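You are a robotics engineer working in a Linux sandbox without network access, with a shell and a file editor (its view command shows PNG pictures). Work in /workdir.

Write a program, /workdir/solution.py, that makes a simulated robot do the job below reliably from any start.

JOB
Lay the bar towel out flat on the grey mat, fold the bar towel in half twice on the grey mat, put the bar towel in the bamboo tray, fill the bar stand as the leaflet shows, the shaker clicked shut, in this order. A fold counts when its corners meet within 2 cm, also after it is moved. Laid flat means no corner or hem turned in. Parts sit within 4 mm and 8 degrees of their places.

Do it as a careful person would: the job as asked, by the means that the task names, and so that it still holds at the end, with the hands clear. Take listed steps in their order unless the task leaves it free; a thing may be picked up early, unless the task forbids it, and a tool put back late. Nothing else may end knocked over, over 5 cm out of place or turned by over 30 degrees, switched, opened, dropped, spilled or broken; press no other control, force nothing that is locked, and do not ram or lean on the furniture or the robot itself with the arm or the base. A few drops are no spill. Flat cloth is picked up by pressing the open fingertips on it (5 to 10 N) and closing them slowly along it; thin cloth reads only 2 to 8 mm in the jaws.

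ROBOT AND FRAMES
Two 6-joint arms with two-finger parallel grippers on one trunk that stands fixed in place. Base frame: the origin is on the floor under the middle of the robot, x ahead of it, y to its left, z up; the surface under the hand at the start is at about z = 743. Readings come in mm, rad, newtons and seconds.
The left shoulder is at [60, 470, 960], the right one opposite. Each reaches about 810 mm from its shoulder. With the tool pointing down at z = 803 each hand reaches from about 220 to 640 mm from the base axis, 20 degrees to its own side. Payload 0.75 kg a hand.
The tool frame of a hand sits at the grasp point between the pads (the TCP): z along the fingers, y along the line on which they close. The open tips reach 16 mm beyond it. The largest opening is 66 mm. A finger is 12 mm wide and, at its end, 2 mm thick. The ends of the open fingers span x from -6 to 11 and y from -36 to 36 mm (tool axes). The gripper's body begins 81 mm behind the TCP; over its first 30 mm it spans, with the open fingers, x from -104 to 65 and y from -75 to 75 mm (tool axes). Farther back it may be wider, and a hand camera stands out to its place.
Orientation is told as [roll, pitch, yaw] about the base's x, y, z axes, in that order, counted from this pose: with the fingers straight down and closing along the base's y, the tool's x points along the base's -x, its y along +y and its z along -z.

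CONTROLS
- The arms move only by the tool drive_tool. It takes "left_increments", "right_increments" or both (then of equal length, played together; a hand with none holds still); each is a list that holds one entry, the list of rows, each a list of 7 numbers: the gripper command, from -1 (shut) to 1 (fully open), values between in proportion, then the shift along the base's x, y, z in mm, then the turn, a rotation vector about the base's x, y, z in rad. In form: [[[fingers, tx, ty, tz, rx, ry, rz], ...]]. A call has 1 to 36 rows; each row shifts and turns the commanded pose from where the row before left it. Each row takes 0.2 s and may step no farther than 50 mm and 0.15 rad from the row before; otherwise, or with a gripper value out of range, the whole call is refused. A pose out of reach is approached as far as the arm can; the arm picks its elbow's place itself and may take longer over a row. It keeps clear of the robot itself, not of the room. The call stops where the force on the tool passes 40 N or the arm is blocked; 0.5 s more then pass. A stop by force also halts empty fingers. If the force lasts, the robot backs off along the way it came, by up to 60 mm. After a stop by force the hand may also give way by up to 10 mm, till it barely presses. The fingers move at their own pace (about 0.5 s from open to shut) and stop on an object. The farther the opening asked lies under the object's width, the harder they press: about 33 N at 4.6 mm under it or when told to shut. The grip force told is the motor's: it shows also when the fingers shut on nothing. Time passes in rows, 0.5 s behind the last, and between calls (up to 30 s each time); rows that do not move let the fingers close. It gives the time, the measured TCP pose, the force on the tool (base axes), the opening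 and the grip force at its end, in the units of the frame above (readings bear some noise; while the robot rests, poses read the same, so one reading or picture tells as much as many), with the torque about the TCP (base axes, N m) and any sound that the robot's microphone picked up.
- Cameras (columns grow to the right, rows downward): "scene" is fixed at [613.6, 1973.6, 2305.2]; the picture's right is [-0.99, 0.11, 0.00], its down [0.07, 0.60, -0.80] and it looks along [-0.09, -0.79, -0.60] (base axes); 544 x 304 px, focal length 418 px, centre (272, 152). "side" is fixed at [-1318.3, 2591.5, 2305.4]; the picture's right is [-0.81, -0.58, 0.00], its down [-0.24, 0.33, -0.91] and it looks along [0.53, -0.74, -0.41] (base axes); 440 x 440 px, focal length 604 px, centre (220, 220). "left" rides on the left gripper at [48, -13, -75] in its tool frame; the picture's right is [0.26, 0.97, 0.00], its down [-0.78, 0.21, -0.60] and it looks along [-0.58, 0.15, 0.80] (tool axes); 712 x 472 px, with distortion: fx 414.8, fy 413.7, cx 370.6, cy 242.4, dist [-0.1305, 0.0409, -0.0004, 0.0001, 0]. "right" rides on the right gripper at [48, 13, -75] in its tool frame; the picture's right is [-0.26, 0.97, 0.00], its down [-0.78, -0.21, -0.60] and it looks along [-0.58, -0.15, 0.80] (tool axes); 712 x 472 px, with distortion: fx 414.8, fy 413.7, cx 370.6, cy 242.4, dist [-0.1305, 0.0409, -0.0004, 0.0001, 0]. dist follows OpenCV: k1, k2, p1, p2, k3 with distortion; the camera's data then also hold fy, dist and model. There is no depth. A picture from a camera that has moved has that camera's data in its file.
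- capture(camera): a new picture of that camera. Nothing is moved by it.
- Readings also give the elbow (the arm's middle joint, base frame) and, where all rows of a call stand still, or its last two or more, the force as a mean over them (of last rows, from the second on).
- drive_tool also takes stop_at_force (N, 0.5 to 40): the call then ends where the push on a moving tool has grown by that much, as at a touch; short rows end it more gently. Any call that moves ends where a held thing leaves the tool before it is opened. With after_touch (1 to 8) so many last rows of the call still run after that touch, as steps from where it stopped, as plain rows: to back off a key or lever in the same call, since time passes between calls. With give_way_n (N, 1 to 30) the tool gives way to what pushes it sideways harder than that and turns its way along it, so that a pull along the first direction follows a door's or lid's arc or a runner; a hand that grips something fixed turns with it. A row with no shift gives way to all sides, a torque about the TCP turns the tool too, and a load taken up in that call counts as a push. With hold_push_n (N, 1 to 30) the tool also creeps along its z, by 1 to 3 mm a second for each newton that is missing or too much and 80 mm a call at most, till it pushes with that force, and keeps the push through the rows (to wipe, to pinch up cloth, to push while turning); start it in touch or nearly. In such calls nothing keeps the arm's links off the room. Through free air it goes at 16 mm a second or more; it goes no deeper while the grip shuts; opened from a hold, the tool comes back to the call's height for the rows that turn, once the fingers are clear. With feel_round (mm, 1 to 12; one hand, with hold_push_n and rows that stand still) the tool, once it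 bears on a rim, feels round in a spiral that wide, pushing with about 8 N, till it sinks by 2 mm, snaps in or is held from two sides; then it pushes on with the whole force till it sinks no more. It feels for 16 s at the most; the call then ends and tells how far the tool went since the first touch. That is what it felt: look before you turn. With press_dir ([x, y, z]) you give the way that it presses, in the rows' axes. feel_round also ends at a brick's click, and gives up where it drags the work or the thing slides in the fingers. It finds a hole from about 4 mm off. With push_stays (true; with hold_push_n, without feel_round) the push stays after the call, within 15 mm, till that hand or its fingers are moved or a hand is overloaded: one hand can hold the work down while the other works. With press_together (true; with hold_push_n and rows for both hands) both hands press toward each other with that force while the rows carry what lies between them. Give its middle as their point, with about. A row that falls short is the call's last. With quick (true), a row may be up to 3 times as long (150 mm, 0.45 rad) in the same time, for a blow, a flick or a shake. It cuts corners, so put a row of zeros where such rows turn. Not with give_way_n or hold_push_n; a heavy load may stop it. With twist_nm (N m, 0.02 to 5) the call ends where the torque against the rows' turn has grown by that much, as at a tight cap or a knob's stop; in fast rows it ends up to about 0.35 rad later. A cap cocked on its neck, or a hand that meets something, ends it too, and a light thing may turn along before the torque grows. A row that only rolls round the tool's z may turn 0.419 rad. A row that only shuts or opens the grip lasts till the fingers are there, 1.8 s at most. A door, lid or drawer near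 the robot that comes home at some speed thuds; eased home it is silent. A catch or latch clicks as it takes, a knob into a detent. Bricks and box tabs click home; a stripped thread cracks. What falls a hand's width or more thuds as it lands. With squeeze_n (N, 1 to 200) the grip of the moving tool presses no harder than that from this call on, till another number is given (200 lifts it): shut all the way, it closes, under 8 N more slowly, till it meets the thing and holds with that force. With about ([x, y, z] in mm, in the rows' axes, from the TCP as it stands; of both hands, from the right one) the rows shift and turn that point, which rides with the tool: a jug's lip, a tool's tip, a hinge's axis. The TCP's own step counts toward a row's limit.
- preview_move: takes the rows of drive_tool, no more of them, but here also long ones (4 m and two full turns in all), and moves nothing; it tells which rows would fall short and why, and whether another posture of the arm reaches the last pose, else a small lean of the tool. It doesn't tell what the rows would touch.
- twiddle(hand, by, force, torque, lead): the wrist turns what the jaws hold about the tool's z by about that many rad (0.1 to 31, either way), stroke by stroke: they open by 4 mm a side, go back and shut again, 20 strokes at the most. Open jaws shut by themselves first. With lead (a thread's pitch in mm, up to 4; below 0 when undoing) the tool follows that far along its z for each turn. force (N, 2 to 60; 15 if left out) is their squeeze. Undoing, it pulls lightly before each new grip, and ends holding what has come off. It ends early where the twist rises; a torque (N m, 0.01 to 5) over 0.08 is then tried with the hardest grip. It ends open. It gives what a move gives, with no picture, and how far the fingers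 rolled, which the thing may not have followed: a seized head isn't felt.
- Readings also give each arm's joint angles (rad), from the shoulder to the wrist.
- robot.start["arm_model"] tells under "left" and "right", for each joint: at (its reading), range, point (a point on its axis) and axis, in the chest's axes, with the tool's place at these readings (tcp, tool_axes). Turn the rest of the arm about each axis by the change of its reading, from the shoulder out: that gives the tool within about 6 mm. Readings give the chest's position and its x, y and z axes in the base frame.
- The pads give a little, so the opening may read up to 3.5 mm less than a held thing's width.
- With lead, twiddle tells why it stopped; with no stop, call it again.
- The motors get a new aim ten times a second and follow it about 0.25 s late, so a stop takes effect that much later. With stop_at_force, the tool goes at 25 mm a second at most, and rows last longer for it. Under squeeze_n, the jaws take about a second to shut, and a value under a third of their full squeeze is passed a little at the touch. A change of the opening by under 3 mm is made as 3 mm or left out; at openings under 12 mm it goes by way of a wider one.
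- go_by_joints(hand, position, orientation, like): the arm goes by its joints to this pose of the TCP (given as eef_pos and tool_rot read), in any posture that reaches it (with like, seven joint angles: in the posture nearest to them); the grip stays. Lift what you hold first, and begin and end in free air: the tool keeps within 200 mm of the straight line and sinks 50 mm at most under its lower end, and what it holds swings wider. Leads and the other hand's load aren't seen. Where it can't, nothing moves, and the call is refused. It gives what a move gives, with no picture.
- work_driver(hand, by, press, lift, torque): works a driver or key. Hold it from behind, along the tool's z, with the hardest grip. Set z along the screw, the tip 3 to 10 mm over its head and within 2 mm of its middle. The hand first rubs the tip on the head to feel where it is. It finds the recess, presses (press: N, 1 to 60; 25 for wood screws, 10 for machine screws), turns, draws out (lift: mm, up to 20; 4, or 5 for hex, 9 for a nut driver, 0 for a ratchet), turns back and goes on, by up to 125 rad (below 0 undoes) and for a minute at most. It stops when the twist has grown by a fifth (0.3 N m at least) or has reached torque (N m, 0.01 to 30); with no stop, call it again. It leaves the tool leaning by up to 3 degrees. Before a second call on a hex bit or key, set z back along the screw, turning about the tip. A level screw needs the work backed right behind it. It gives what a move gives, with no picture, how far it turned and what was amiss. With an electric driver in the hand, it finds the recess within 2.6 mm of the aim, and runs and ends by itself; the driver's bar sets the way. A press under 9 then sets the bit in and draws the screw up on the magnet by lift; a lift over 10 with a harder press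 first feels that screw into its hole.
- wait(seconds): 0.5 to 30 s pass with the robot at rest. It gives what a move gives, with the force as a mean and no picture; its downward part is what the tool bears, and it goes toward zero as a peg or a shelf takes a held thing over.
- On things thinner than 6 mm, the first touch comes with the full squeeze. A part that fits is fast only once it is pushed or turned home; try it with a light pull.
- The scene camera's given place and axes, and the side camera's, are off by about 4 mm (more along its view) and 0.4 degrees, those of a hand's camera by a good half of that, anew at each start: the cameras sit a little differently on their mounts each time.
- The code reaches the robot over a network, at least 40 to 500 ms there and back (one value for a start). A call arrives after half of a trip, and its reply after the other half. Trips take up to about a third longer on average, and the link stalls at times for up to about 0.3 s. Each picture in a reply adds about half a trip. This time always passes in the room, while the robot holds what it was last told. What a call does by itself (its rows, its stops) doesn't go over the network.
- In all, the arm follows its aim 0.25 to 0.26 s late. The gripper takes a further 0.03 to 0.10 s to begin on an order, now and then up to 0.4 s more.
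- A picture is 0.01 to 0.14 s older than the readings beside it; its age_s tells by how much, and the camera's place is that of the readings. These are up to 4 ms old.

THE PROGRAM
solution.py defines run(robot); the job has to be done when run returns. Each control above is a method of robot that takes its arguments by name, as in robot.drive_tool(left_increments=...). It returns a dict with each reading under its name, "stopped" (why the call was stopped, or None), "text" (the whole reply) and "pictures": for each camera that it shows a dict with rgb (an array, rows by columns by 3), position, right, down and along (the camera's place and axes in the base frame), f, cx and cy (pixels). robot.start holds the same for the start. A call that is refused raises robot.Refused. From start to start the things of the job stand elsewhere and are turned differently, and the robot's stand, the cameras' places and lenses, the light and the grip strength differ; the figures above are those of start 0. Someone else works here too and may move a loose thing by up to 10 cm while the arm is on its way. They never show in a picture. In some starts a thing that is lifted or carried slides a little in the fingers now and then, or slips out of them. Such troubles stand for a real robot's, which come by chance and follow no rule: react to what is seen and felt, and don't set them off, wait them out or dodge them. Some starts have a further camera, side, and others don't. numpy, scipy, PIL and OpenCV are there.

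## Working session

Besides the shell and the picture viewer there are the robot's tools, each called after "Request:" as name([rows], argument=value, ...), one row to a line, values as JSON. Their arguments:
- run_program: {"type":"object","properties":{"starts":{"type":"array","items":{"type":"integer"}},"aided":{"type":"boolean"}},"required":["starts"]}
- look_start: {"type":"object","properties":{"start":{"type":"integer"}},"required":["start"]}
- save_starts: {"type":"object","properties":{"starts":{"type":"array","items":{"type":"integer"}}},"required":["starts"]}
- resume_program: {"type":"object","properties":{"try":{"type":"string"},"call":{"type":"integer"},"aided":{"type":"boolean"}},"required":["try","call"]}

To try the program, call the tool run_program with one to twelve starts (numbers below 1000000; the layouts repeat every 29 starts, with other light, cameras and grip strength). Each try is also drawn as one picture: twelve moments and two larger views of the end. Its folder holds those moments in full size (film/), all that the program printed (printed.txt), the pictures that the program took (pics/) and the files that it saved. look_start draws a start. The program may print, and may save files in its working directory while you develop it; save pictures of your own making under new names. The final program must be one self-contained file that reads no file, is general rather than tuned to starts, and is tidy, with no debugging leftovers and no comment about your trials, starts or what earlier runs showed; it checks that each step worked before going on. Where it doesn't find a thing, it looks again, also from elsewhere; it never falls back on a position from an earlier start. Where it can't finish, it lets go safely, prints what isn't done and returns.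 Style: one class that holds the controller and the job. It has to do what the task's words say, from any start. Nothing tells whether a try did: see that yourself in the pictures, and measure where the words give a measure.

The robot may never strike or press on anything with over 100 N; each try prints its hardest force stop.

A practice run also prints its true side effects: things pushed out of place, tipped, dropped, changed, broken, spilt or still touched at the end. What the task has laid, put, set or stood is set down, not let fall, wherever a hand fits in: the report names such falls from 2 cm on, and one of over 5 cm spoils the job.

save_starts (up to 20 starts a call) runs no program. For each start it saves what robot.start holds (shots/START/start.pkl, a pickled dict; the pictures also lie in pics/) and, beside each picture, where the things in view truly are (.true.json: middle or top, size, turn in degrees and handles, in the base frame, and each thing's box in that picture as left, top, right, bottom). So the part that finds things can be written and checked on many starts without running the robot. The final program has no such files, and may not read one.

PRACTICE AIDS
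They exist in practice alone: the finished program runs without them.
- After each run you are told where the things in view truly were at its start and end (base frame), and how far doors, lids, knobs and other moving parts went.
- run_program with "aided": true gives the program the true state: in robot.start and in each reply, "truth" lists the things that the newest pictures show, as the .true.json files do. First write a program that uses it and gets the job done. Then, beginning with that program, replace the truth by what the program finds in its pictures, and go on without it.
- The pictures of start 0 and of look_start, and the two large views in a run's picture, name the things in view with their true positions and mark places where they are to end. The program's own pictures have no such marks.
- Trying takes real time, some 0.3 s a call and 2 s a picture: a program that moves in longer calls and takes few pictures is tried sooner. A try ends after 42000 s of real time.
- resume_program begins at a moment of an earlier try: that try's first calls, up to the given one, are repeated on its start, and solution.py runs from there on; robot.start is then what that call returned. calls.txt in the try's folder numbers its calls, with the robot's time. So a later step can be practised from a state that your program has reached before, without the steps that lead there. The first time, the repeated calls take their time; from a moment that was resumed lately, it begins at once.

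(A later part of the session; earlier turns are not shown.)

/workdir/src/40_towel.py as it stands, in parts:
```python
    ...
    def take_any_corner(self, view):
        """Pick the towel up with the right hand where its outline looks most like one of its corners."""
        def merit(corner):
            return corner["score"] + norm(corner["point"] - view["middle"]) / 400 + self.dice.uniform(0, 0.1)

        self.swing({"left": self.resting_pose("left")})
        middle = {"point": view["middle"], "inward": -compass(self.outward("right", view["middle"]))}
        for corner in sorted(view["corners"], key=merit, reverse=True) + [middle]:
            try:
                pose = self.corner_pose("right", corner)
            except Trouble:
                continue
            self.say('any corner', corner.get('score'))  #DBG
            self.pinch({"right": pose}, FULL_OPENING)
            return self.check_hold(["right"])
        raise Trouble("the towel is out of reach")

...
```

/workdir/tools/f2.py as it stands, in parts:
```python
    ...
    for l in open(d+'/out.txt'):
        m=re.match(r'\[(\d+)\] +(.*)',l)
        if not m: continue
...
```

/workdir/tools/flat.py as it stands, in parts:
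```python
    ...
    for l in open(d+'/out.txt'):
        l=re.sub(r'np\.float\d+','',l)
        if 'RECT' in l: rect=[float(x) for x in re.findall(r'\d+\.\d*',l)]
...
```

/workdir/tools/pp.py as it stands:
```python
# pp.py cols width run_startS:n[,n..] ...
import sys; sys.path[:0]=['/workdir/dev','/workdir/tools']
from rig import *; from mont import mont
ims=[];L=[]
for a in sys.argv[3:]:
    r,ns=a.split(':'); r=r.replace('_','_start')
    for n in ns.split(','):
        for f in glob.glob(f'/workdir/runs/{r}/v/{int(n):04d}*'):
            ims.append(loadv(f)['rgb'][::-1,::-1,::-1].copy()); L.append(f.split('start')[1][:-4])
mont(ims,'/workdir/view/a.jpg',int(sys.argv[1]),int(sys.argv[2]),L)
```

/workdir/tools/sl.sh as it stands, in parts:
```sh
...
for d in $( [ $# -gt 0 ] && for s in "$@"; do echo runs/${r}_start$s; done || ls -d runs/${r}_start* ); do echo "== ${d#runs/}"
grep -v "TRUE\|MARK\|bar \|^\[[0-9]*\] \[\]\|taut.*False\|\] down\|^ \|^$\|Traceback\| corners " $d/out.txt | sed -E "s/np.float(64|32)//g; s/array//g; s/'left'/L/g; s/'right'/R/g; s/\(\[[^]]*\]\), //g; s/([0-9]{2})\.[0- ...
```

Request:
run_program(starts=[29,30,32,33,37,39,41,42,43,44], aided=true)

```text
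start 29: the program ran to its end; ended at 341 s after 175 calls; force stops 0; side effects: none; picture: runs/067_start29/film.png
truly, at the start (base frame, mm): bar towel middle [674.0, -397.0, 763.0], its own corners [[721.0, -451.0, 752.0], [776.0, -385.0, 743.0], [745.0, -347.0, 758.0], [612.0, -490.0, 741.0]], 19% lying open; grey mat top [456.0, -30.0, 743.0], turned -90.0 degrees; towel tray top [392.0, -413.0, 746.0], turned -86.0 degrees; bamboo bar stand middle [597.0, 416.0, 755.0], turned 65.0 degrees; gold shaker tin middle [389.0, 514.0, 790.0], turned -4.0 degrees; gold jigger middle [357.0, 265.0, 777.0], turned -46.0 degrees; small bitters bottle middle [382.0, 429.0, 785.0], turned 95.0 degrees; wooden muddler middle [327.0, 443.0, 802.0], turned -121.0 degrees; gold strainer dome middle [447.0, 260.0, 764.0], turned -162.0 degrees; gold shaker cap middle [418.0, 361.0, 751.0], turned 12.0 degrees
truly, at the end (base frame, mm): bar towel middle [386.0, -399.0, 750.0], its own corners [[441.0, -310.0, 749.0], [441.0, -305.0, 747.0], [438.0, -301.0, 752.0], [437.0, -297.0, 747.0]], 26% lying open; grey mat top [456.0, -30.0, 743.0], turned -90.0 degrees; towel tray top [392.0, -413.0, 746.0], turned -86.0 degrees; bamboo bar stand middle [597.0, 416.0, 755.0], turned 65.0 degrees; gold shaker tin middle [389.0, 514.0, 790.0], turned -4.0 degrees; gold jigger middle [357.0, 265.0, 777.0], turned -46.0 degrees; small bitters bottle middle [382.0, 429.0, 785.0], turned 95.0 degrees; wooden muddler middle [327.0, 443.0, 802.0], turned -121.0 degrees; gold strainer dome middle [447.0, 260.0, 764.0], turned -162.0 degrees; gold shaker cap middle [418.0, 361.0, 751.0], turned 12.0 degrees; bamboo tray middle [392.0, -413.0, 751.0], turned -86.0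 degrees

start 30: the program ran to its end; ended at 318 s after 175 calls; force stops 0; side effects: none; picture: runs/067_start30/film.png
truly, at the start (base frame, mm): bar towel middle [650.0, -393.0, 761.0], its own corners [[687.0, -448.0, 741.0], [747.0, -376.0, 745.0], [728.0, -349.0, 749.0], [567.0, -476.0, 741.0]], 19% lying open; grey mat top [456.0, -30.0, 743.0], turned -90.0 degrees; towel tray top [389.0, -443.0, 746.0], turned -94.0 degrees; bamboo bar stand middle [540.0, 317.0, 755.0], turned -4.0 degrees; gold shaker tin middle [551.0, 453.0, 790.0], turned -63.0 degrees; gold jigger middle [271.0, 284.0, 777.0], turned -27.0 degrees; small bitters bottle middle [371.0, 284.0, 785.0], turned 106.0 degrees; wooden muddler middle [351.0, 413.0, 802.0], turned -104.0 degrees; gold strainer dome middle [380.0, 490.0, 764.0], turned -163.0 degrees; gold shaker cap middle [298.0, 353.0, 751.0], turned 153.0 degrees; bamboo tray middle [389.0, -443.0, 751.0], turned -94.0 degrees
truly, at the end (base frame, mm): bar towel middle [390.0, -429.0, 749.0], its own corners [[457.0, -343.0, 747.0], [452.0, -342.0, 747.0], [452.0, -340.0, 750.0], [454.0, -336.0, 748.0]], 27% lying open; grey mat top [456.0, -30.0, 743.0], turned -90.0 degrees; towel tray top [388.0, -445.0, 746.0], turned -93.0 degrees; bamboo bar stand middle [540.0, 317.0, 755.0], turned -4.0 degrees; gold shaker tin middle [551.0, 453.0, 790.0], turned -63.0 degrees; gold jigger middle [271.0, 284.0, 777.0], turned -27.0 degrees; small bitters bottle middle [371.0, 284.0, 785.0], turned 106.0 degrees; wooden muddler middle [351.0, 413.0, 802.0], turned -104.0 degrees; gold strainer dome middle [380.0, 490.0, 764.0], turned -163.0 degrees; gold shaker cap middle [298.0, 353.0, 751.0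], turned 153.0 degrees; bamboo tray middle [388.0, -445.0, 751.0], turned -93.0 degrees

start 32: the program ran to its end; ended at 335 s after 189 calls; force stops 0; side effects: none; picture: runs/067_start32/film.png
truly, at the start (base frame, mm): bar towel middle [665.0, -371.0, 761.0], its own corners [[697.0, -425.0, 742.0], [770.0, -352.0, 757.0], [742.0, -324.0, 757.0], [605.0, -469.0, 741.0]], 20% lying open; grey mat top [456.0, -30.0, 743.0], turned -90.0 degrees; towel tray top [378.0, -436.0, 746.0], turned -92.0 degrees; bamboo bar stand middle [557.0, 428.0, 755.0], turned -5.0 degrees; gold shaker tin middle [366.0, 462.0, 790.0], turned -98.0 degrees; gold jigger middle [291.0, 447.0, 777.0], turned -27.0 degrees; small bitters bottle middle [355.0, 279.0, 785.0], turned -124.0 degrees; wooden muddler middle [297.0, 386.0, 802.0], turned -73.0 degrees; gold strainer dome middle [438.0, 319.0, 764.0], turned -104.0 degrees; gold shaker cap middle [544.0, 309.0, 751.0], turned 163.0 degrees; bamboo tray middle [378.0, -436.0, 751.0], turned -92.0 degrees
truly, at the end (base frame, mm): bar towel middle [376.0, -426.0, 750.0], its own corners [[432.0, -329.0, 749.0], [430.0, -329.0, 747.0], [468.0, -367.0, 747.0], [425.0, -325.0, 751.0]], 29% lying open; grey mat top [456.0, -30.0, 743.0], turned -90.0 degrees; towel tray top [378.0, -443.0, 746.0], turned -92.0 degrees; bamboo bar stand middle [557.0, 428.0, 755.0], turned -5.0 degrees; gold shaker tin middle [366.0, 462.0, 790.0], turned -98.0 degrees; gold jigger middle [291.0, 447.0, 777.0], turned -27.0 degrees; small bitters bottle middle [355.0, 279.0, 785.0], turned -124.0 degrees; wooden muddler middle [297.0, 386.0, 802.0], turned -73.0 degrees; gold strainer dome middle [438.0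, 319.0, 764.0], turned -104.0 degrees; gold shaker cap middle [544.0, 309.0, 751.0], turned 163.0 degrees; bamboo tray middle [378.0, -443.0, 751.0], turned -92.0 degrees

start 33: the program ran to its end; ended at 381 s after 183 calls; force stops 0; side effects: none; picture: runs/067_start33/film.png
truly, at the start (base frame, mm): bar towel middle [574.0, -377.0, 762.0], its own corners [[602.0, -438.0, 741.0], [679.0, -386.0, 752.0], [619.0, -339.0, 783.0], [503.0, -465.0, 741.0]], 20% lying open; grey mat top [406.0, 20.0, 743.0], turned -90.0 degrees; towel tray top [351.0, -410.0, 746.0], turned -87.0 degrees; bamboo bar stand middle [532.0, 439.0, 755.0], turned -79.0 degrees; gold shaker tin middle [321.0, 516.0, 790.0], turned 97.0 degrees; gold jigger middle [304.0, 293.0, 777.0], turned -1.0 degrees; small bitters bottle middle [261.0, 349.0, 785.0], turned -117.0 degrees; wooden muddler middle [323.0, 364.0, 802.0], turned -93.0 degrees; gold strainer dome middle [423.0, 384.0, 764.0], turned 87.0 degrees; gold shaker cap middle [534.0, 273.0, 751.0], turned 31.0 degrees; bamboo tray middle [351.0, -410.0, 751.0], turned -87.0 degrees
truly, at the end (base frame, mm): bar towel middle [355.0, -420.0, 750.0], its own corners [[413.0, -328.0, 748.0], [411.0, -324.0, 747.0], [410.0, -325.0, 750.0], [410.0, -323.0, 749.0]], 26% lying open; grey mat top [406.0, 20.0, 743.0], turned -90.0 degrees; towel tray top [351.0, -411.0, 746.0], turned -87.0 degrees; bamboo bar stand middle [532.0, 439.0, 755.0], turned -79.0 degrees; gold shaker tin middle [321.0, 516.0, 790.0], turned 97.0 degrees; gold jigger middle [304.0, 293.0, 777.0], turned -1.0 degrees; small bitters bottle middle [261.0, 349.0, 785.0], turned -117.0 degrees; wooden muddler middle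 [323.0, 364.0, 802.0], turned -93.0 degrees; gold strainer dome middle [423.0, 384.0, 764.0], turned 87.0 degrees; gold shaker cap middle [534.0, 273.0, 751.0], turned 31.0 degrees; bamboo tray middle [351.0, -411.0, 751.0], turned -87.0 degrees

start 37: the program ran to its end; ended at 419 s after 229 calls; force stops 0; side effects: none; picture: runs/067_start37/film.png
truly, at the start (base frame, mm): bar towel middle [627.0, -422.0, 761.0], its own corners [[629.0, -484.0, 741.0], [732.0, -465.0, 750.0], [615.0, -340.0, 744.0], [592.0, -467.0, 741.0]], 18% lying open; grey mat top [456.0, -30.0, 743.0], turned -90.0 degrees; towel tray top [404.0, -452.0, 746.0], turned -91.0 degrees; bamboo bar stand middle [592.0, 238.0, 755.0], turned -8.0 degrees; gold shaker tin middle [385.0, 305.0, 790.0], turned -3.0 degrees; gold jigger middle [288.0, 280.0, 777.0], turned 5.0 degrees; small bitters bottle middle [445.0, 404.0, 785.0], turned -172.0 degrees; wooden muddler middle [355.0, 376.0, 802.0], turned -86.0 degrees; gold strainer dome middle [325.0, 478.0, 764.0], turned 13.0 degrees; gold shaker cap middle [478.0, 338.0, 751.0], turned 125.0 degrees; bamboo tray middle [404.0, -452.0, 751.0], turned -91.0 degrees
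truly, at the end (base frame, mm): bar towel middle [344.0, -99.0, 757.0], its own corners [[319.0, -195.0, 749.0], [460.0, -214.0, 759.0], [265.0, -128.0, 761.0], [390.0, 8.0, 744.0]], 30% lying open; grey mat top [456.0, -30.0, 743.0], turned -90.0 degrees; towel tray top [404.0, -452.0, 746.0], turned -91.0 degrees; bamboo bar stand middle [592.0, 238.0, 755.0], turned -8.0 degrees; gold shaker tin middle [385.0, 305.0, 790.0], turned -3.0 degrees; gold jigger middle [288.0, 280.0, 777.0], turned 5.0 degrees; small bitters bottle middle [445.0, 404.0, 785.0], turned -172.0 degrees; wooden muddler middle [355.0, 376.0, 802.0], turned -86.0 degrees; gold strainer dome middle [325.0, 478.0, 764.0], turned 13.0 degrees; gold shaker cap middle [478.0, 338.0, 751.0], turned 125.0 degrees; bamboo tray middle [404.0, -452.0, 751.0], turned -91.0 degrees

start 39: the program ran to its end; ended at 434 s after 213 calls; force stops 0; side effects: none; picture: runs/067_start39/film.png
truly, at the start (base frame, mm): bar towel middle [662.0, -362.0, 759.0], its own corners [[685.0, -411.0, 743.0], [769.0, -362.0, 745.0], [746.0, -364.0, 790.0], [574.0, -445.0, 741.0]], 21% lying open; grey mat top [456.0, -30.0, 743.0], turned -90.0 degrees; towel tray top [392.0, -456.0, 746.0], turned -84.0 degrees; bamboo bar stand middle [593.0, 341.0, 755.0], turned -101.0 degrees; gold shaker tin middle [478.0, 426.0, 790.0], turned -110.0 degrees; gold jigger middle [294.0, 503.0, 777.0], turned 93.0 degrees; small bitters bottle middle [360.0, 346.0, 785.0], turned 105.0 degrees; wooden muddler middle [344.0, 284.0, 802.0], turned -74.0 degrees; gold strainer dome middle [440.0, 265.0, 764.0], turned 35.0 degrees; gold shaker cap middle [333.0, 210.0, 751.0], turned 11.0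 degrees; bamboo tray middle [392.0, -456.0, 751.0], turned -84.0 degrees
truly, at the end (base frame, mm): bar towel middle [428.0, -44.0, 746.0], its own corners [[289.0, 138.0, 755.0], [524.0, 137.0, 750.0], [576.0, -219.0, 744.0], [300.0, -232.0, 744.0]], 93% lying open; grey mat top [456.0, -30.0, 743.0], turned -90.0 degrees; towel tray top [392.0, -456.0, 746.0], turned -84.0 degrees; bamboo bar stand middle [593.0, 341.0, 755.0], turned -101.0 degrees; gold shaker tin middle [478.0, 426.0, 790.0], turned -110.0 degrees; gold jigger middle [294.0, 503.0, 777.0], turned 93.0 degrees; small bitters bottle middle [360.0, 346.0, 785.0], turned 105.0 degrees; wooden muddler middle [344.0, 284.0, 802.0], turned -74.0 degrees; gold strainer dome middle [440.0, 265.0, 764.0], turned 35.0 degrees; gold shaker cap middle [333.0, 210.0, 751.0], turned 11.0 degrees; bamboo tray middle [392.0, -456.0, 751.0], turned -84.0 degrees

start 41: the program ran to its end; ended at 355 s after 199 calls; force stops 0; side effects: none; picture: runs/067_start41/film.png
truly, at the start (base frame, mm): bar towel middle [618.0, -342.0, 762.0], its own corners [[626.0, -412.0, 741.0], [721.0, -370.0, 745.0], [711.0, -289.0, 757.0], [519.0, -365.0, 741.0]], 18% lying open; grey mat top [406.0, 20.0, 743.0], turned -90.0 degrees; towel tray top [343.0, -411.0, 746.0], turned -89.0 degrees; bamboo bar stand middle [589.0, 363.0, 755.0], turned -87.0 degrees; gold shaker tin middle [474.0, 308.0, 790.0], turned -176.0 degrees; gold jigger middle [275.0, 578.0, 777.0], turned 95.0 degrees; small bitters bottle middle [359.0, 334.0, 785.0], turned 52.0 degrees; wooden muddler middle [289.0, 446.0, 802.0], turned -124.0 degrees; gold strainer dome middle [389.0, 466.0, 764.0], turned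 32.0 degrees; gold shaker cap middle [304.0, 512.0, 751.0], turned -111.0 degrees; bamboo tray middle [343.0, -411.0, 751.0], turned -89.0 degrees
truly, at the end (base frame, mm): bar towel middle [401.0, -1.0, 744.0], its own corners [[534.0, -194.0, 744.0], [257.0, -184.0, 745.0], [263.0, 188.0, 747.0], [538.0, 182.0, 744.0]], 99% lying open; grey mat top [406.0, 20.0, 743.0], turned -90.0 degrees; towel tray top [343.0, -411.0, 746.0], turned -89.0 degrees; bamboo bar stand middle [589.0, 363.0, 755.0], turned -87.0 degrees; gold shaker tin middle [474.0, 308.0, 790.0], turned -176.0 degrees; gold jigger middle [275.0, 578.0, 777.0], turned 95.0 degrees; small bitters bottle middle [359.0, 334.0, 785.0], turned 52.0 degrees; wooden muddler middle [289.0, 446.0, 802.0], turned -124.0 degrees; gold strainer dome middle [389.0, 466.0, 764.0], turned 32.0 degrees; bamboo tray middle [343.0, -411.0, 751.0], turned -89.0 degrees

start 42: the program ran to its end; ended at 345 s after 187 calls; force stops 0; side effects: none; picture: runs/067_start42/film.png
truly, at the start (base frame, mm): bar towel middle [665.0, -334.0, 757.0], its own corners [[665.0, -408.0, 741.0], [767.0, -387.0, 762.0], [779.0, -312.0, 741.0], [558.0, -383.0, 741.0]], 22% lying open; grey mat top [456.0, 20.0, 743.0], turned -90.0 degrees; towel tray top [392.0, -389.0, 746.0], turned -89.0 degrees; bamboo bar stand middle [582.0, 377.0, 755.0], turned 119.0 degrees; gold shaker tin middle [398.0, 517.0, 790.0], turned -94.0 degrees; gold jigger middle [259.0, 232.0, 777.0], turned 132.0 degrees; small bitters bottle middle [332.0, 388.0, 785.0], turned -63.0 degrees; wooden muddler middle [344.0, 451.0, 802.0], turned -79.0 degrees; gold strainer dome middle [404.0, 315.0, 764.0],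 turned 91.0 degrees; gold shaker cap middle [319.0, 321.0, 751.0], turned 10.0 degrees; bamboo tray middle [392.0, -389.0, 751.0], turned -89.0 degrees
truly, at the end (base frame, mm): bar towel middle [413.0, -174.0, 754.0], its own corners [[369.0, -147.0, 746.0], [398.0, -339.0, 747.0], [340.0, -50.0, 756.0], [478.0, -45.0, 744.0]], 43% lying open; grey mat top [456.0, 20.0, 743.0], turned -90.0 degrees; towel tray top [392.0, -389.0, 746.0], turned -89.0 degrees; bamboo bar stand middle [582.0, 377.0, 755.0], turned 119.0 degrees; gold shaker tin middle [398.0, 517.0, 790.0], turned -94.0 degrees; gold jigger middle [259.0, 232.0, 777.0], turned 132.0 degrees; small bitters bottle middle [332.0, 388.0, 785.0], turned -63.0 degrees; wooden muddler middle [344.0, 451.0, 802.0], turned -79.0 degrees; gold strainer dome middle [404.0, 315.0, 764.0], turned 91.0 degrees; gold shaker cap middle [319.0, 321.0, 751.0], turned 10.0 degrees; bamboo tray middle [392.0, -389.0, 751.0], turned -89.0 degrees

start 43: the program ran to its end; ended at 430 s after 229 calls; force stops 0; side effects: none; picture: runs/067_start43/film.png
truly, at the start (base frame, mm): bar towel middle [628.0, -347.0, 762.0], its own corners [[639.0, -411.0, 741.0], [727.0, -353.0, 750.0], [697.0, -271.0, 741.0], [576.0, -418.0, 741.0]], 19% lying open; grey mat top [456.0, -30.0, 743.0], turned -90.0 degrees; towel tray top [386.0, -458.0, 746.0], turned -92.0 degrees; bamboo bar stand middle [602.0, 329.0, 755.0], turned 58.0 degrees; gold shaker tin middle [352.0, 472.0, 790.0], turned 76.0 degrees; gold jigger middle [411.0, 286.0, 777.0], turned -90.0 degrees; small bitters bottle middle [337.0, 249.0, 785.0], turned -60.0 degrees; wooden muddler middle [358.0, 394.0, 802.0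], turned -81.0 degrees; gold strainer dome middle [453.0, 393.0, 764.0], turned 74.0 degrees; gold shaker cap middle [294.0, 359.0, 751.0], turned 117.0 degrees; bamboo tray middle [386.0, -458.0, 751.0], turned -92.0 degrees
truly, at the end (base frame, mm): bar towel middle [383.0, -443.0, 751.0], its own corners [[437.0, -359.0, 751.0], [448.0, -355.0, 747.0], [446.0, -362.0, 751.0], [398.0, -384.0, 750.0]], 26% lying open; grey mat top [456.0, -30.0, 743.0], turned -90.0 degrees; towel tray top [386.0, -458.0, 746.0], turned -92.0 degrees; bamboo bar stand middle [602.0, 329.0, 755.0], turned 58.0 degrees; gold shaker tin middle [352.0, 472.0, 790.0], turned 76.0 degrees; gold jigger middle [411.0, 286.0, 777.0], turned -90.0 degrees; small bitters bottle middle [337.0, 249.0, 785.0], turned -60.0 degrees; wooden muddler middle [358.0, 394.0, 802.0], turned -81.0 degrees; gold strainer dome middle [453.0, 393.0, 764.0], turned 74.0 degrees; gold shaker cap middle [294.0, 359.0, 751.0], turned 117.0 degrees; bamboo tray middle [386.0, -458.0, 751.0], turned -92.0 degrees

start 44: the program ran to its end; ended at 369 s after 200 calls; force stops 0; side effects: none; picture: runs/067_start44/film.png
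truly, at the start (base frame, mm): bar towel middle [577.0, -488.0, 761.0], its own corners [[611.0, -560.0, 741.0], [681.0, -503.0, 741.0], [658.0, -450.0, 742.0], [511.0, -578.0, 741.0]], 20% lying open; grey mat top [406.0, -80.0, 743.0], turned -90.0 degrees; towel tray top [356.0, -472.0, 746.0], turned -91.0 degrees; bamboo bar stand middle [551.0, 321.0, 755.0], turned -87.0 degrees; gold shaker tin middle [409.0, 382.0, 790.0], turned -158.0 degrees; gold jigger middle [336.0, 318.0, 777.0], turned 172.0 degrees; small bitters bottle middle [276.0, 428.0, 785.0], turned -103.0 degrees; wooden muddler middle [407.0, 236.0, 802.0], turned -87.0 degrees; gold strainer dome middle [340.0, 218.0, 764.0], turned 91.0 degrees; bamboo tray middle [356.0, -472.0, 751.0], turned -91.0 degrees
truly, at the end (base frame, mm): bar towel middle [359.0, -190.0, 748.0], its own corners [[398.0, -89.0, 744.0], [413.0, -111.0, 744.0], [424.0, -83.0, 746.0], [310.0, -191.0, 756.0]], 28% lying open; grey mat top [406.0, -80.0, 743.0], turned -90.0 degrees; towel tray top [356.0, -472.0, 746.0], turned -91.0 degrees; bamboo bar stand middle [551.0, 321.0, 755.0], turned -87.0 degrees; gold shaker tin middle [409.0, 382.0, 790.0], turned -158.0 degrees; gold jigger middle [336.0, 318.0, 777.0], turned 172.0 degrees; small bitters bottle middle [276.0, 428.0, 785.0], turned -103.0 degrees; wooden muddler middle [407.0, 236.0, 802.0], turned -87.0 degrees; gold strainer dome middle [340.0, 218.0, 764.0], turned 91.0 degrees; gold shaker cap middle [236.0, 205.0, 751.0], turned -177.0 degrees; bamboo tray middle [356.0, -472.0, 751.0], turned -91.0 degrees
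```

```bash
cd /workdir
cat > tools/lg.py <<'E'
# lg.py RUN start [from] [to]: compact log
import sys,re
for s in sys.argv[2].split(','):
  print('==',s); o=[]
  for l in open(f'/workdir/runs/{sys.argv[1]}_start{s}/out.txt'):
    l=re.sub(r'np\.float\d+','',l.rstrip()); m=re.match(r'\[(\d+)\] +(.*)',l)
    if not m:
        if 'Trouble:' in l or 'Error' in l: o.append('\n'+l)
        continue
    n,t=int(m[1]),m[2]
    if n<int((sys.argv+[0,0])[3] or 66) or n>int((sys.argv+[0,0])[4] or 9999) or t.startswith(('down','Traceback','tray ')): continue
    t=re.sub(r'(\d\.\d\d)\d+',r'\1',t); t=re.sub(r"[{}'():]",'',t); t=re.sub(r'\.(?!\d)|\.0\b','',t)
    if t.startswith('TRUE'): t='T '+t[5:].replace('], [','|').replace(', ',' ').strip('[').replace(']]',';')
    if t.startswith('MARK'): t='*'+t.split()[1]
    if t.startswith('taut'): t=' '.join(t.split()[:4])
    t=re.sub(r' +',' ',t).strip()
    if o and o[-1]==' '+t: continue
    o.append(' '+t if t.startswith(('T ','pinch','flat?')) else f'\n{n} {t}' if not t.startswith(('*','take','taut','hem')) else f' {n}:{t}')
  print(''.join(o).strip())
E
python3 tools/lg.py 067 29,30,33,32,43,44,42
```

```text
== 29
67 RECT [243 156] 81 T 264 -422 9|319 -356 0|288 -318 15|155 -460 -2; 0.19 810
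72 any corner 0.85 pinch right 3
84 end len 396.33 score 0.84 T -89 -62 2|-10 76 3|-51 -114 1|-51 -329 113; 0.48 856 86:take left 0.86 pinch left 1.9 93:taut 370.82 372 False
98 flap 1 [ 1.3 -1.3] T 72 17 3|-139 155 39|64 -144 1|-177 -249 5; 0.55 782 98:*W 100:take right 0.81 pinch right 2.8 107:taut 339.02 340 False 110:*laid
113 RECT [274 368] 10 T 120 188 5|-154 193 2|-151 -180 4|115 -189 1; 0.98 758 flat? [83, 62, 84, 83] 9 121:*flat pinch left 2.8, right 2.4 130:*f1
144 RECT [137 286] 5 T -18 183 7|-18 189 1|-13 -188 4|-16 -191 7; 0.51 772
144 held 79.98 29.9 2.8 T -18 183 7|-18 189 1|-13 -188 4|-16 -191 7; 0.51 772
149 RECT [137 142] 8 T -22 -32 8|-23 -23 1|-1 -396 31|-3 -400 35; 0.49 809
149 left end [-98.4 -59.2 1 ] 0.06 T -22 -32 8|-23 -23 1|-1 -396 31|-3 -400 35; 0.49 809
150 flipped [ 1.4 2.6 21.2] 2.2 T -22 -31 7|-23 -23 1|-25 -22 20|-31 -16 16; 0.25 789 153:*f2
156 RECT [130 183] 5 T -22 -31 2|-23 -23 1|-23 -20 4|-26 -14 1; 0.27 764 pinch right 4.1 T -22 -31 2|-23 -23 1|-23 -20 4|-26 -14 1; 0.25 777 169:*tray
175 RECT [133 185] 5 T -16 -280 6|-16 -275 4|-19 -271 9|-20 -267 4; 0.26 767
175 DONE 175:*end
== 30
67 RECT [192 165] 63 T 232 -417 -2|292 -345 2|273 -318 6|112 -446 -2; 0.19 803
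72 any corner 0.79 pinch right 3.1
84 end len 395.52 score 0.89 T -58 -26 1|-22 78 1|-34 -124 1|-50 -331 107; 0.46 850 86:take left 0.86 pinch left 1.6 93:taut 370.85 372 False
98 flap 1 [ 1.1 -1.3] T 69 10 1|-136 153 38|54 -152 4|-160 -257 9; 0.52 781 98:*W 100:take right 0.67 pinch right 2 107:taut 334.79 340 False 110:*laid
113 RECT [271 373] 5 T 108 185 1|-162 184 3|-165 -183 1|111 -193 1; 0.98 754 flat? [85, 84, 80, 80] 5 121:*flat pinch left 2.5, right 2.2 129:*f1
144 RECT [136 284] 10 T -25 189 1|-34 190 1|-18 -184 3|-16 -187 5; 0.5 772
144 held 79 31.04 2.2 T -25 189 1|-34 190 1|-18 -184 3|-16 -187 5; 0.5 772
149 RECT [136 141] 13 T -25 -25 1|-32 -23 1|-5 -395 35|-3 -396 37; 0.49 807
149 left end [-99.3 -61.1 1 ] 0.07 T -25 -25 1|-32 -23 1|-5 -395 35|-3 -396 37; 0.49 807
150 flipped [-1.1 4.4 19.7] 2.2 T -25 -25 1|-32 -23 1|-41 -23 9|-39 -18 2; 0.25 788 153:*f2
156 RECT [134 180] 10 T -25 -25 1|-32 -23 1|-30 -20 4|-29 -16 1; 0.26 762 pinch right 4.3 T -24 -26 1|-32 -23 1|-29 -24 4|-28 -18 1; 0.25 781 169:*tray
175 RECT [135 181] 4 T 2 -313 4|-3 -312 4|-3 -310 7|-1 -306 5; 0.27 767
175 DONE 175:*end
== 33
67 RECT [221 152] 64 T 190 -461 -2|267 -410 9|208 -362 40|90 -486 -2; 0.2 811
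72 any corner 0.85 pinch right 2.7
84 end len 386.63 score 0.85 T -50 -88 1|12 26 4|-32 -171 1|-19 -379 90; 0.45 850 86:take left 0.87 pinch left 0 95:take left 0.91 pinch left 1.8 102:taut 371.01 372 False
107 flap 1 [ 1.2 -1.1] T 105 -22 1|-108 135 36|90 -166 1|-154 -265 0; 0.56 779 107:*W 109:take right 0.83 pinch right 2.4 116:taut 335.87 340 False 119:*laid
122 RECT [272 362] 8 T 143 172 1|-132 169 1|-127 -197 1|141 -205 1; 0.98 754 flat? [77, 45, 82, 78] 10 130:*flat pinch left 2.2, right 2 138:*f1
152 RECT [138 278] 5 T 28 157 2|27 161 1|23 -215 8|21 -216 9; 0.5 776
152 held 79.71 36.93 2.1 T 28 157 2|27 161 1|23 -215 8|21 -216 9; 0.5 776
157 RECT [137 145] 8 T 18 -25 2|16 -19 1|36 -392 32|34 -395 34; 0.49 804
157 left end [-59.5 -63.1 1 ] 0.07 T 18 -25 2|16 -19 1|36 -392 32|34 -395 34; 0.49 804
158 flipped [ 0.4 2.7 21.4] 2.1 T 18 -24 2|16 -19 1|9 -17 17|3 -13 13; 0.25 792 161:*f2
164 RECT [132 183] 6 T 18 -25 2|16 -20 1|14 -17 4|11 -11 1; 0.26 764 pinch right 3.6 T 19 -30 2|17 -24 1|18 -29 5|14 -23 2; 0.24 780 177:*tray
183 RECT [132 181] 3 T 2 -348 5|0 -344 4|-1 -345 7|-1 -343 6; 0.26 771
183 DONE 183:*end
== 32
67 RECT [185 155] 60 T 242 -395 -1|315 -321 14|287 -293 14|150 -439 -2; 0.2 800
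72 any corner 0.8 pinch right 3.2
84 end len 384.22 score 0.82 T -37 -18 1|-68 66 5|-7 -122 1|-55 -340 88; 0.42 847 86:take left 0.82 pinch left 1.8 93:taut 371.24 372 False
98 flap 1 [ 1.3 -1.6] T 56 22 1|-135 156 40|58 -149 1|-180 -245 10; 0.55 783 98:*W 100:take right 0.83 pinch right 2.3 107:taut 338.84 340 False 110:*laid
113 RECT [273 368] 4 T 115 199 1|-161 193 1|-149 -180 1|122 -176 5; 0.99 753 flat? [88, 81, 80, 82] 3 121:*flat pinch left 2.3, right 1.8 129:*f1
143 RECT [139 274] 5 T -15 175 2|-17 177 1|-22 -197 9|-28 -198 11; 0.5 782
143 held 76.91 40.56 2.1 T -15 175 2|-17 177 1|-22 -197 9|-28 -198 11; 0.5 782
148 RECT [137 143] 7 T -28 -26 2|-30 -23 1|-2 -393 37|-6 -394 40; 0.5 805
148 left end [-100.9 -67.8 1 ] 0.07 T -28 -26 2|-30 -23 1|-2 -393 37|-6 -394 40; 0.5 805
149 flipped [-0.1 3.4 19.9] 2.1 T -28 -26 2|-30 -23 1|-47 -27 5|-50 -23 4; 0.26 793 152:*f2
155 RECT [133 182] 5 T -28 -26 2|-30 -23 1|-31 -22 4|-35 -19 4; 0.26 763 pinch right 0 pinch right 2.1 T -28 -28 2|-31 -25 1|6 -69 1|-36 -26 3; 0.27 776 177:*tray
183 RECT [158 189] 24 T -23 -299 6|-25 -299 4|13 -337 4|-30 -295 8; 0.29 768
183 Trouble towel the corners of the folded towel do not meet
189 ev/expy", line 5, in run
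job.Trouble: the corners of the folded towel do not meet 189:*end
== 43
67 RECT [163 152] 37 T 187 -379 -2|274 -320 7|243 -239 -2|124 -387 -2; 0.19 807
72 any corner 0.64 pinch right 2.4
85 end len 334.06 score -0.19 T -51 -18 1|-95 -1 1|-51 -331 105|-100 -179 20; 0.24 873
85 Trouble the towel was not taken by a corner
95 RECT [ 86 389] 39 T -51 -17 1|-95 -2 1|-44 -317 4|-98 -170 11; 0.27 798
100 any corner -0.07 pinch right 3.1
112 end len 337.17 score 0.76 T -78 -327 68|-53 -327 106|-58 -52 5|-86 12 12; 0.3 851
112 Trouble the towel was not taken by a corner
122 RECT [110 384] 53 T -76 -336 4|-58 -341 48|-58 -52 5|-86 12 12; 0.33 799
127 any corner 0.77 pinch right 1.8
139 end len 412.33 score 0.86 T -50 -38 1|-41 94 3|-81 -108 1|-56 -333 112; 0.41 859 141:take left 0.88 pinch left 1.8 148:taut 369.96 372 False
153 flap -1 [ 1 -1.1 -5.6 -1.1] T -114 22 6|105 157 44|-94 -136 1|121 -257 13; 0.53 787 153:*W 155:take right 0.78 pinch right 1.8 162:taut 340.09 340 False 165:*laid
168 RECT [272 369] 10 T 117 170 5|-153 184 2|-164 -187 1|110 -201 1; 0.99 753 flat? [86, 85, 80, 85] 6 176:*flat pinch left 2.8, right 1.8 184:*f1
198 RECT [137 290] 12 T -36 183 5|-22 186 1|-13 -189 6|-12 -188 8; 0.5 766
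198 held 79.19 25.42 2.4 T -36 183 5|-22 186 1|-13 -189 6|-12 -188 8; 0.5 766
203 RECT [138 147] 8 T -37 -22 4|-22 -18 1|2 -388 36|1 -389 38; 0.5 804
203 left end [-98.7 -50.3 1 ] 0.08 T -37 -22 4|-22 -18 1|2 -388 36|1 -389 38; 0.5 804
204 flipped [ 1.5 2.6 21.8] 2.4 T -37 -21 3|-22 -18 1|-33 -25 7|-74 -51 5; 0.26 789 207:*f2
210 RECT [132 180] 4 T -37 -21 3|-22 -18 1|-29 -26 3|-74 -51 4; 0.26 767 pinch right 4.2 T -36 -23 3|-21 -20 1|-28 -29 4|-73 -52 4; 0.25 778 223:*tray
229 RECT [133 181] 5 T -16 -329 8|-5 -325 4|-7 -332 8|-55 -355 7; 0.26 769
229 DONE 229:*end
== 44
67 RECT [189 184] 66 T 211 -477 -2|280 -419 -2|257 -367 -1|111 -497 -2; 0.2 808
72 any corner 0.84 pinch right 2.1
84 end len 416.24 score 0.86 T -10 41 1|10 138 4|7 -113 1|-20 -288 107; 0.41 850 86:take left 0.87 pinch left 1.8 93:taut 372.15 372 False
98 flap 1 [ 1 -1.2] T 114 21 1|-109 152 44|105 -119 1|-133 -246 1; 0.55 787 98:*W 100:take right 0.84 pinch right 1.6 107:taut 320.29 340 False 110:*laid
113 RECT [272 369] 25 T 139 178 1|-135 179 3|-118 -173 19|143 -195 1; 0.98 762 flat? [86, 21, 83, 80] 24 121:hem 1 left 16 pinch left 0 pinch left 2.1 137:hem 1 right 16 pinch right 1.3 146:taut 338.62 340 False 149:*laid
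152 RECT [270 370] 9 T -141 181 3|135 198 1|150 -175 1|-125 -180 1; 0.98 756 flat? [-22, 84, 85, 68] 8 160:*flat pinch left 2.3, right 2.3 168:*f1
182 RECT [127 279] 11 T 10 182 1|21 158 2|3 -206 9|14 -192 1; 0.46 780
182 held 71.87 35.25 3.6 T 10 182 1|21 158 2|3 -206 9|14 -192 1; 0.46 780
187 RECT [132 152] 10 T -7 -9 1|7 -31 2|34 -400 17|54 -376 5; 0.49 818
187 left end [-62.4 -56.4 1 ] 0.13 T -7 -9 1|7 -31 2|34 -400 17|54 -376 5; 0.49 818
188 flipped [ 1.1 2.9 19.4] 2.3 T -7 -9 1|7 -31 1|8 -4 6|-94 -110 18; 0.27 802 191:*f2
194 RECT [142 191] 26 T -8 -9 1|7 -31 1|18 -3 3|-95 -112 13; 0.28 772
194 Trouble towel the corners of the folded towel do not meet
200 File "solutionpy", line 7, in main
job.Trouble: the corners of the folded towel do not meet 200:*end
== 42
70 bar stand 90, tin 85, dome 92, cap 79, jigger 81, bottle 90, muddler 80
70 [] 72:*cal
75 RECT [193 125] 14 T 209 -428 -2|311 -407 19|323 -332 -2|102 -403 -2; 0.22 797
80 any corner 0.85 pinch right 2.8
92 end len 384.1 score 0.85 T -96 -55 1|32 5 6|-49 -158 5|-64 -385 93; 0.4 841 94:take left 0.86 pinch left 1.8 101:taut 370.18 372 False
106 flap 1 [-1.2] T 79 -10 1|-139 127 48|-116 -39 7|-159 -273 21; 0.54 796 106:*W
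106 Trouble the corner of the towels upper flap is hidden
116 RECT [247 320] 161 T 79 -10 1|-155 135 1|-116 -39 6|-158 -273 21; 0.56 795
121 any corner 0.78 pinch right 2.9
134 end len 338.4 score 0.28 T -87 -167 3|-55 -370 68|-116 -69 12|11 -37 1; 0.42 845
134 Trouble the towel was not taken by a corner
144 RECT [192 326] 150 T -87 -167 3|-58 -359 4|-115 -70 12|11 -37 1; 0.43 786
149 any corner 0.37 pinch right 0
155 Trouble the towel is not in the right hand
165 RECT [189 326] 146 T -87 -167 3|-58 -359 4|-116 -70 13|24 -62 1; 0.43 785
170 any corner -0.15 pinch right 0
175 Trouble the towel is not in the right hand
181 Trouble towel the towel does not lie flat
job.Trouble: the towel does not lie flat 187:*end
```

```bash
cd /workdir && python3 tools/lg.py 067 37,39,41; python3 tools/pp.py 4 400 067_29:145,151 067_30:145,151 067_32:144,150 067_33:153,159 067_43:199,205 067_44:183,189
```

```text
== 37
67 RECT [139 203] 42 T 166 -457 -2|269 -439 7|154 -312 1|129 -439 -2; 0.18 815
72 any corner 0.49 pinch right 5
84 end len 218.37 score 0.77 T -33 -300 56|-83 -273 99|-141 -167 6|-20 -104 1; 0.26 884
84 Trouble the towel was not taken by a corner
94 RECT [128 328] 76 T -23 -300 21|-74 -270 39|-143 -169 1|-21 -105 1; 0.29 817
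99 any corner 0.76 pinch right 1.4
111 end len 406.15 score 0.81 T -52 -66 1|-94 93 1|-78 -84 1|-65 -334 87; 0.34 837 113:take left 0.8 pinch left 2 120:taut 370.42 372 False
125 flap 1 [ 1.3 -1.2] T 78 15 1|-135 152 42|90 -121 6|-151 -251 -2; 0.57 785 125:*W 127:take right 0.83 pinch right 2.8 134:taut 308.29 311.2 False 137:*laid
140 RECT [256 313] 47 T 114 185 1|-162 195 5|-184 -132 8|26 -142 2; 0.78 770 flat? [80, -61, 85, 81] 58 148:hem 1 left 16 pinch left 1.5 155:hem 1 right 16 pinch right 1.1
165 Trouble the towel is not in the left hand
179 RECT [182 349] 100 T -49 11 13|-12 93 1|-73 -80 16|-22 -300 29; 0.5 789
184 any corner 0.72 pinch right 2.2
197 end len 377.83 score 0.83 T -116 -95 1|-54 -327 88|-21 1 2|-8 63 2; 0.39 845 199:take left 0.86 pinch left 1.8 206:taut 370.36 372 False
211 flap 1 [-0.7 -1.3] T 23 -99 4|-148 -245 -2|82 24 1|-133 163 37; 0.56 780 211:*W 213:take right 0.02 pinch right 2.7 220:taut 300.05 311.2 False 223:*laid
223 Trouble towel the towel does not lie flat
job.Trouble: the towel does not lie flat 229:*end
== 39
67 RECT [187 138] 37 T 230 -380 0|314 -331 2|291 -333 47|119 -415 -2; 0.21 798
72 any corner 0.82 pinch right 2.4
84 end len 385.67 score -0.38 T -77 -37 1|26 60 16|-1 -119 1|-54 -328 113; 0.36 856
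91 end len 388.87 score 0.7 T -47 -24 11|-139 61 3|18 -128 1|-46 -327 110; 0.31 853 93:take left 0.74 pinch left 2.4 100:taut 370.04 372 False
105 flap 1 [ 1 -2.1] T 43 43 1|-135 154 45|62 -124 1|-177 -245 3; 0.55 788 105:*W 107:take right 0.87 pinch right 2.1 114:taut 323.84 340 False 117:*laid
120 RECT [258 364] 31 T 61 195 1|-167 160 24|-181 -170 1|91 -180 2; 0.9 767 flat? [58, 87, 85, 87] 36 128:hem 1 left 16 pinch left 2.1 135:hem 1 right 16 pinch right 1 144:taut 331.16 340 False 147:*laid
150 RECT [270 366] 22 T -167 177 11|82 165 21|99 -194 1|-174 -192 2; 0.98 765 flat? [19, 75, -100, 81] 14 158:hem -1 left 52 pinch left 1.8 165:hem -1 right 16 pinch right 1.8 174:taut 302.85 304 False 177:*laid
180 RECT [273 343] 24 T -153 168 14|88 150 6|115 -195 1|-159 -196 8; 0.92 774 flat? [71, 79, -23, 82] 25 188:hem -1 left 16 pinch left 1.8 195:hem -1 right 16 pinch right 0.7 204:taut 338.19 340 False 207:*laid
207 Trouble towel the towel does not lie flat
job.Trouble: the towel does not lie flat 213:*end
== 41
67 RECT [197 152] 57 T 223 -430 -2|318 -388 2|307 -307 14|116 -384 -2; 0.18 808
72 any corner 0.73 pinch right 2.2
84 end len 275.78 score 0.63 T -99 -117 17|-42 -103 1|-80 -268 -2|-2 -395 40; 0.21 857
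84 Trouble the towel was not taken by a corner
94 RECT [ 89 345] 38 T -106 -119 11|-42 -102 1|-73 -255 -2|-12 -403 4; 0.22 810
99 any corner 0.54 pinch right 2.5
111 end len 331.66 score -0.2 T -15 -183 18|-44 -394 85|-33 -106 1|67 -36 11; 0.34 846
111 Trouble the towel was not taken by a corner
121 RECT [137 366] 97 T -9 -185 7|-21 -392 4|-33 -106 1|68 -38 15; 0.38 789
126 any corner -0.1 pinch right 7
139 end len 305.03 score 0.85 T -25 -69 1|-69 -63 1|-5 -266 -2|-34 -362 96; 0.33 877
139 Trouble the towel was not taken by a corner
149 RECT [136 382] 45 T -26 -69 1|-69 -63 1|-5 -266 -2|-37 -387 11; 0.38 797
154 any corner 0.76 pinch right 2.5
167 end len 411.53 score 0.79 T -52 -387 95|-27 -167 1|6 40 5|-58 -57 1; 0.36 851 169:take left 0.83 pinch left 1.8 176:taut 371.12 372 False
181 flap -1 [ 1.2 -1.3 -6 -6.2 -3.7] T 155 -290 8|-74 -169 1|122 129 40|2 23 1; 0.42 784 181:*W 183:take right 0.88 pinch right 1.8 190:taut 337.62 340 False 193:*laid
193 Trouble towel the towel does not lie flat
job.Trouble: the towel does not lie flat 199:*end
```

View /workdir/view/a.jpg

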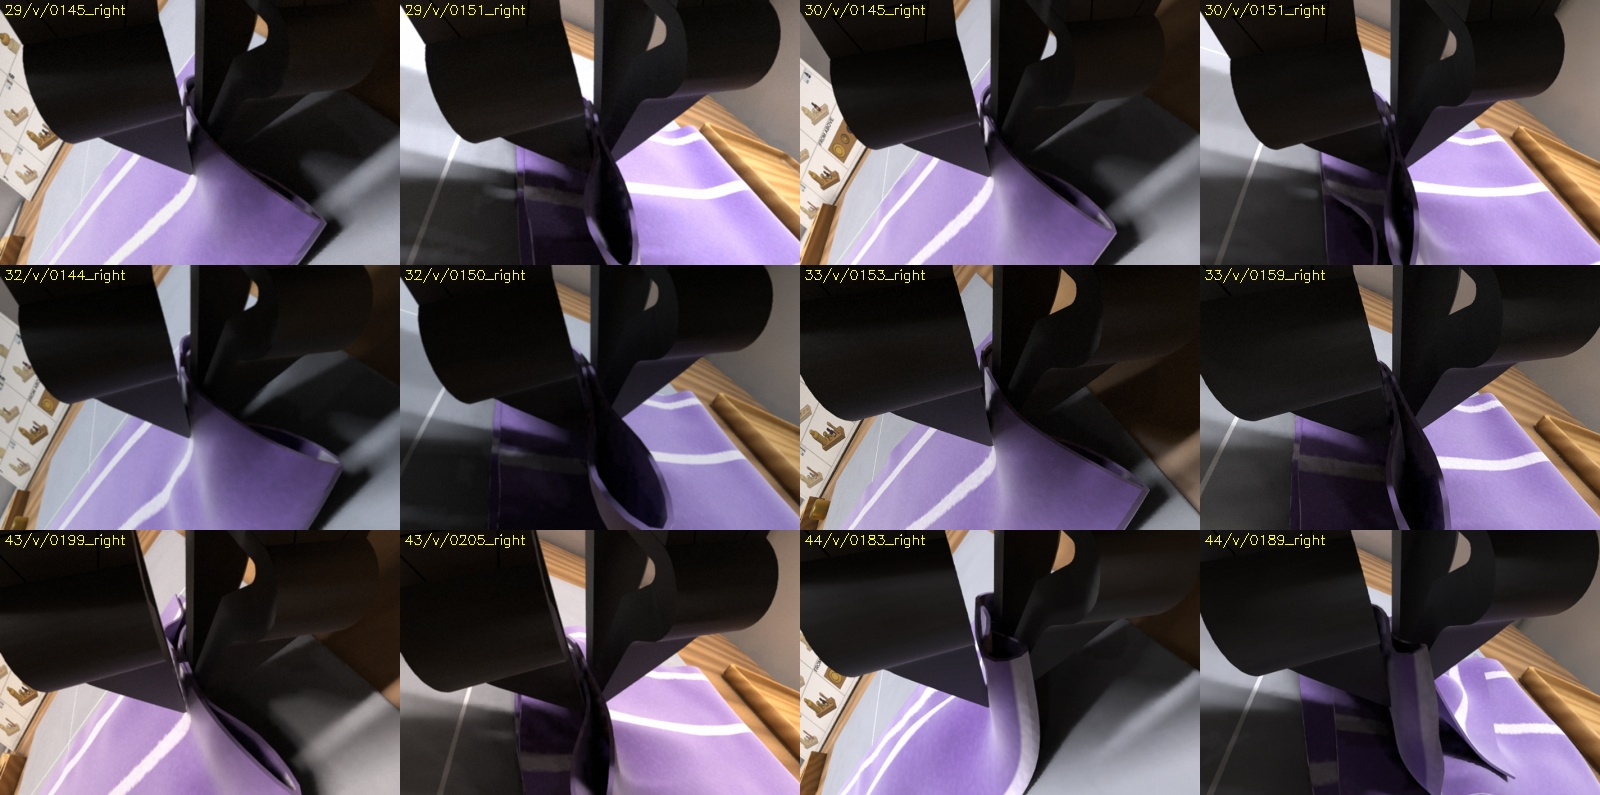

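```bash
cd /workdir && cat tools/tw.py tools/pp.py; ls runs/067_start41/v | tail -32 | paste -sd' '; python3 tools/pp.py 3 530 067_37:72 067_41:72 067_43:72 067_37:84 067_41:84 067_43:85
```

```text
# tw.py RUNGLOB from to [cols width]
import sys; sys.path[:0]=['/workdir/dev','/workdir/tools']
from rig import *; from mont import mont
def px(p): return tuple(np.round((np.asarray(p)-CHART_ORIGIN)[1::-1]).astype(int).tolist())
def draw(b,v,half=(200,260)):
    im=chart(v,v['rgb'],CLOTH_Z).astype(np.uint8)[...,::-1].copy()
    if v['middle'] is None: return None
    for p in v['outline'][::4]: cv2.circle(im,px(p),0,(0,255,0),1)
    for c in v['corners']: cv2.line(im,px(c['point']),px(c['point']-20*c['inward']),(0,0,255) if c.get('real',1)>0.5 else (255,128,0),2)
    if 'bar towel' in v.get('truth',{}):
        off=b.mat-v['truth']['grey mat']['top']
        for p in v['truth']['bar towel']['own_corners']:
            p=mine(b,p); q=on_level(v,project(v,p),CLOTH_Z)[0]; cv2.circle(im,px(q),4,(0,255,255) if p[2]<750 else (255,255,0),1)
    c=px(v['middle']); im=cv2.copyMakeBorder(im,300,300,300,300,0)
    return im[c[1]+300-half[0]:c[1]+300+half[0],c[0]+300-half[1]:c[0]+300+half[1]][::-1,::-1]
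def views(g,a,z):
    for d in sorted(glob.glob('/workdir/runs/'+g)):
        if not glob.glob(d+'/state_*'): continue
        b=Off(d)
        for f in sorted(glob.glob(d+'/v/*.pkl')):
            if a<=int(os.path.basename(f)[:4])<=z:
                v=loadv(f)
                if v['gap']>60: yield b,v
if __name__=='__main__':
    ims=[];L=[]
    for b,v in views(sys.argv[1],int(sys.argv[2]),int(sys.argv[3])):
        if v['axes'][2,2]>-0.5 or (v['hand']=='right' and os.path.exists(os.path.dirname(v['file'])+'/%04d_left.pkl'%(v['n']-1))): continue
        t=time.time(); b.see_towel(v); t=time.time()-t; im=draw(b,v)
        if im is not None: ims.append(im); L.append(v['file'].split('start')[1][:-4])
    print(len(ims),t)
    mont(ims,'/workdir/view/a.jpg',int(sys.argv[4]) if len(sys.argv)>4 else 5,int(sys.argv[5]) if len(sys.argv)>5 else 360,L)
# pp.py cols width run_startS:n[,n..] ...
import sys; sys.path[:0]=['/workdir/dev','/workdir/tools']
from rig import *; from mont import mont
ims=[];L=[]
for a in sys.argv[3:]:
    r,ns=a.split(':'); r=r.replace('_','_start')
    for n in ns.split(','):
        for f in glob.glob(f'/workdir/runs/{r}/v/{int(n):04d}*'):
            ims.append(loadv(f)['rgb'][::-1,::-1,::-1].copy()); L.append(f.split('start')[1][:-4])
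mont(ims,'/workdir/view/a.jpg',int(sys.argv[1]),int(sys.argv[2]),L)
0047_right.pkl 0049_right.pkl 0051_right.pkl 0053_right.pkl 0056_left.pkl 0058_left.pkl 0060_left.pkl 0062_left.pkl 0064_right.pkl 0066_left.pkl 0067_right.pkl 0069_right.pkl 0071_right.pkl 0084_left.pkl 0093_left.pkl 0094_right.pkl 0096_right.pkl 0098_right.pkl 0111_left.pkl 0120_left.pkl 0121_right.pkl 0123_right.pkl 0125_right.pkl 0139_left.pkl 0148_left.pkl 0149_right.pkl 0151_right.pkl 0153_right.pkl 0167_left.pkl 0169_left.pkl 0181_right.pkl 0183_right.pkl
```

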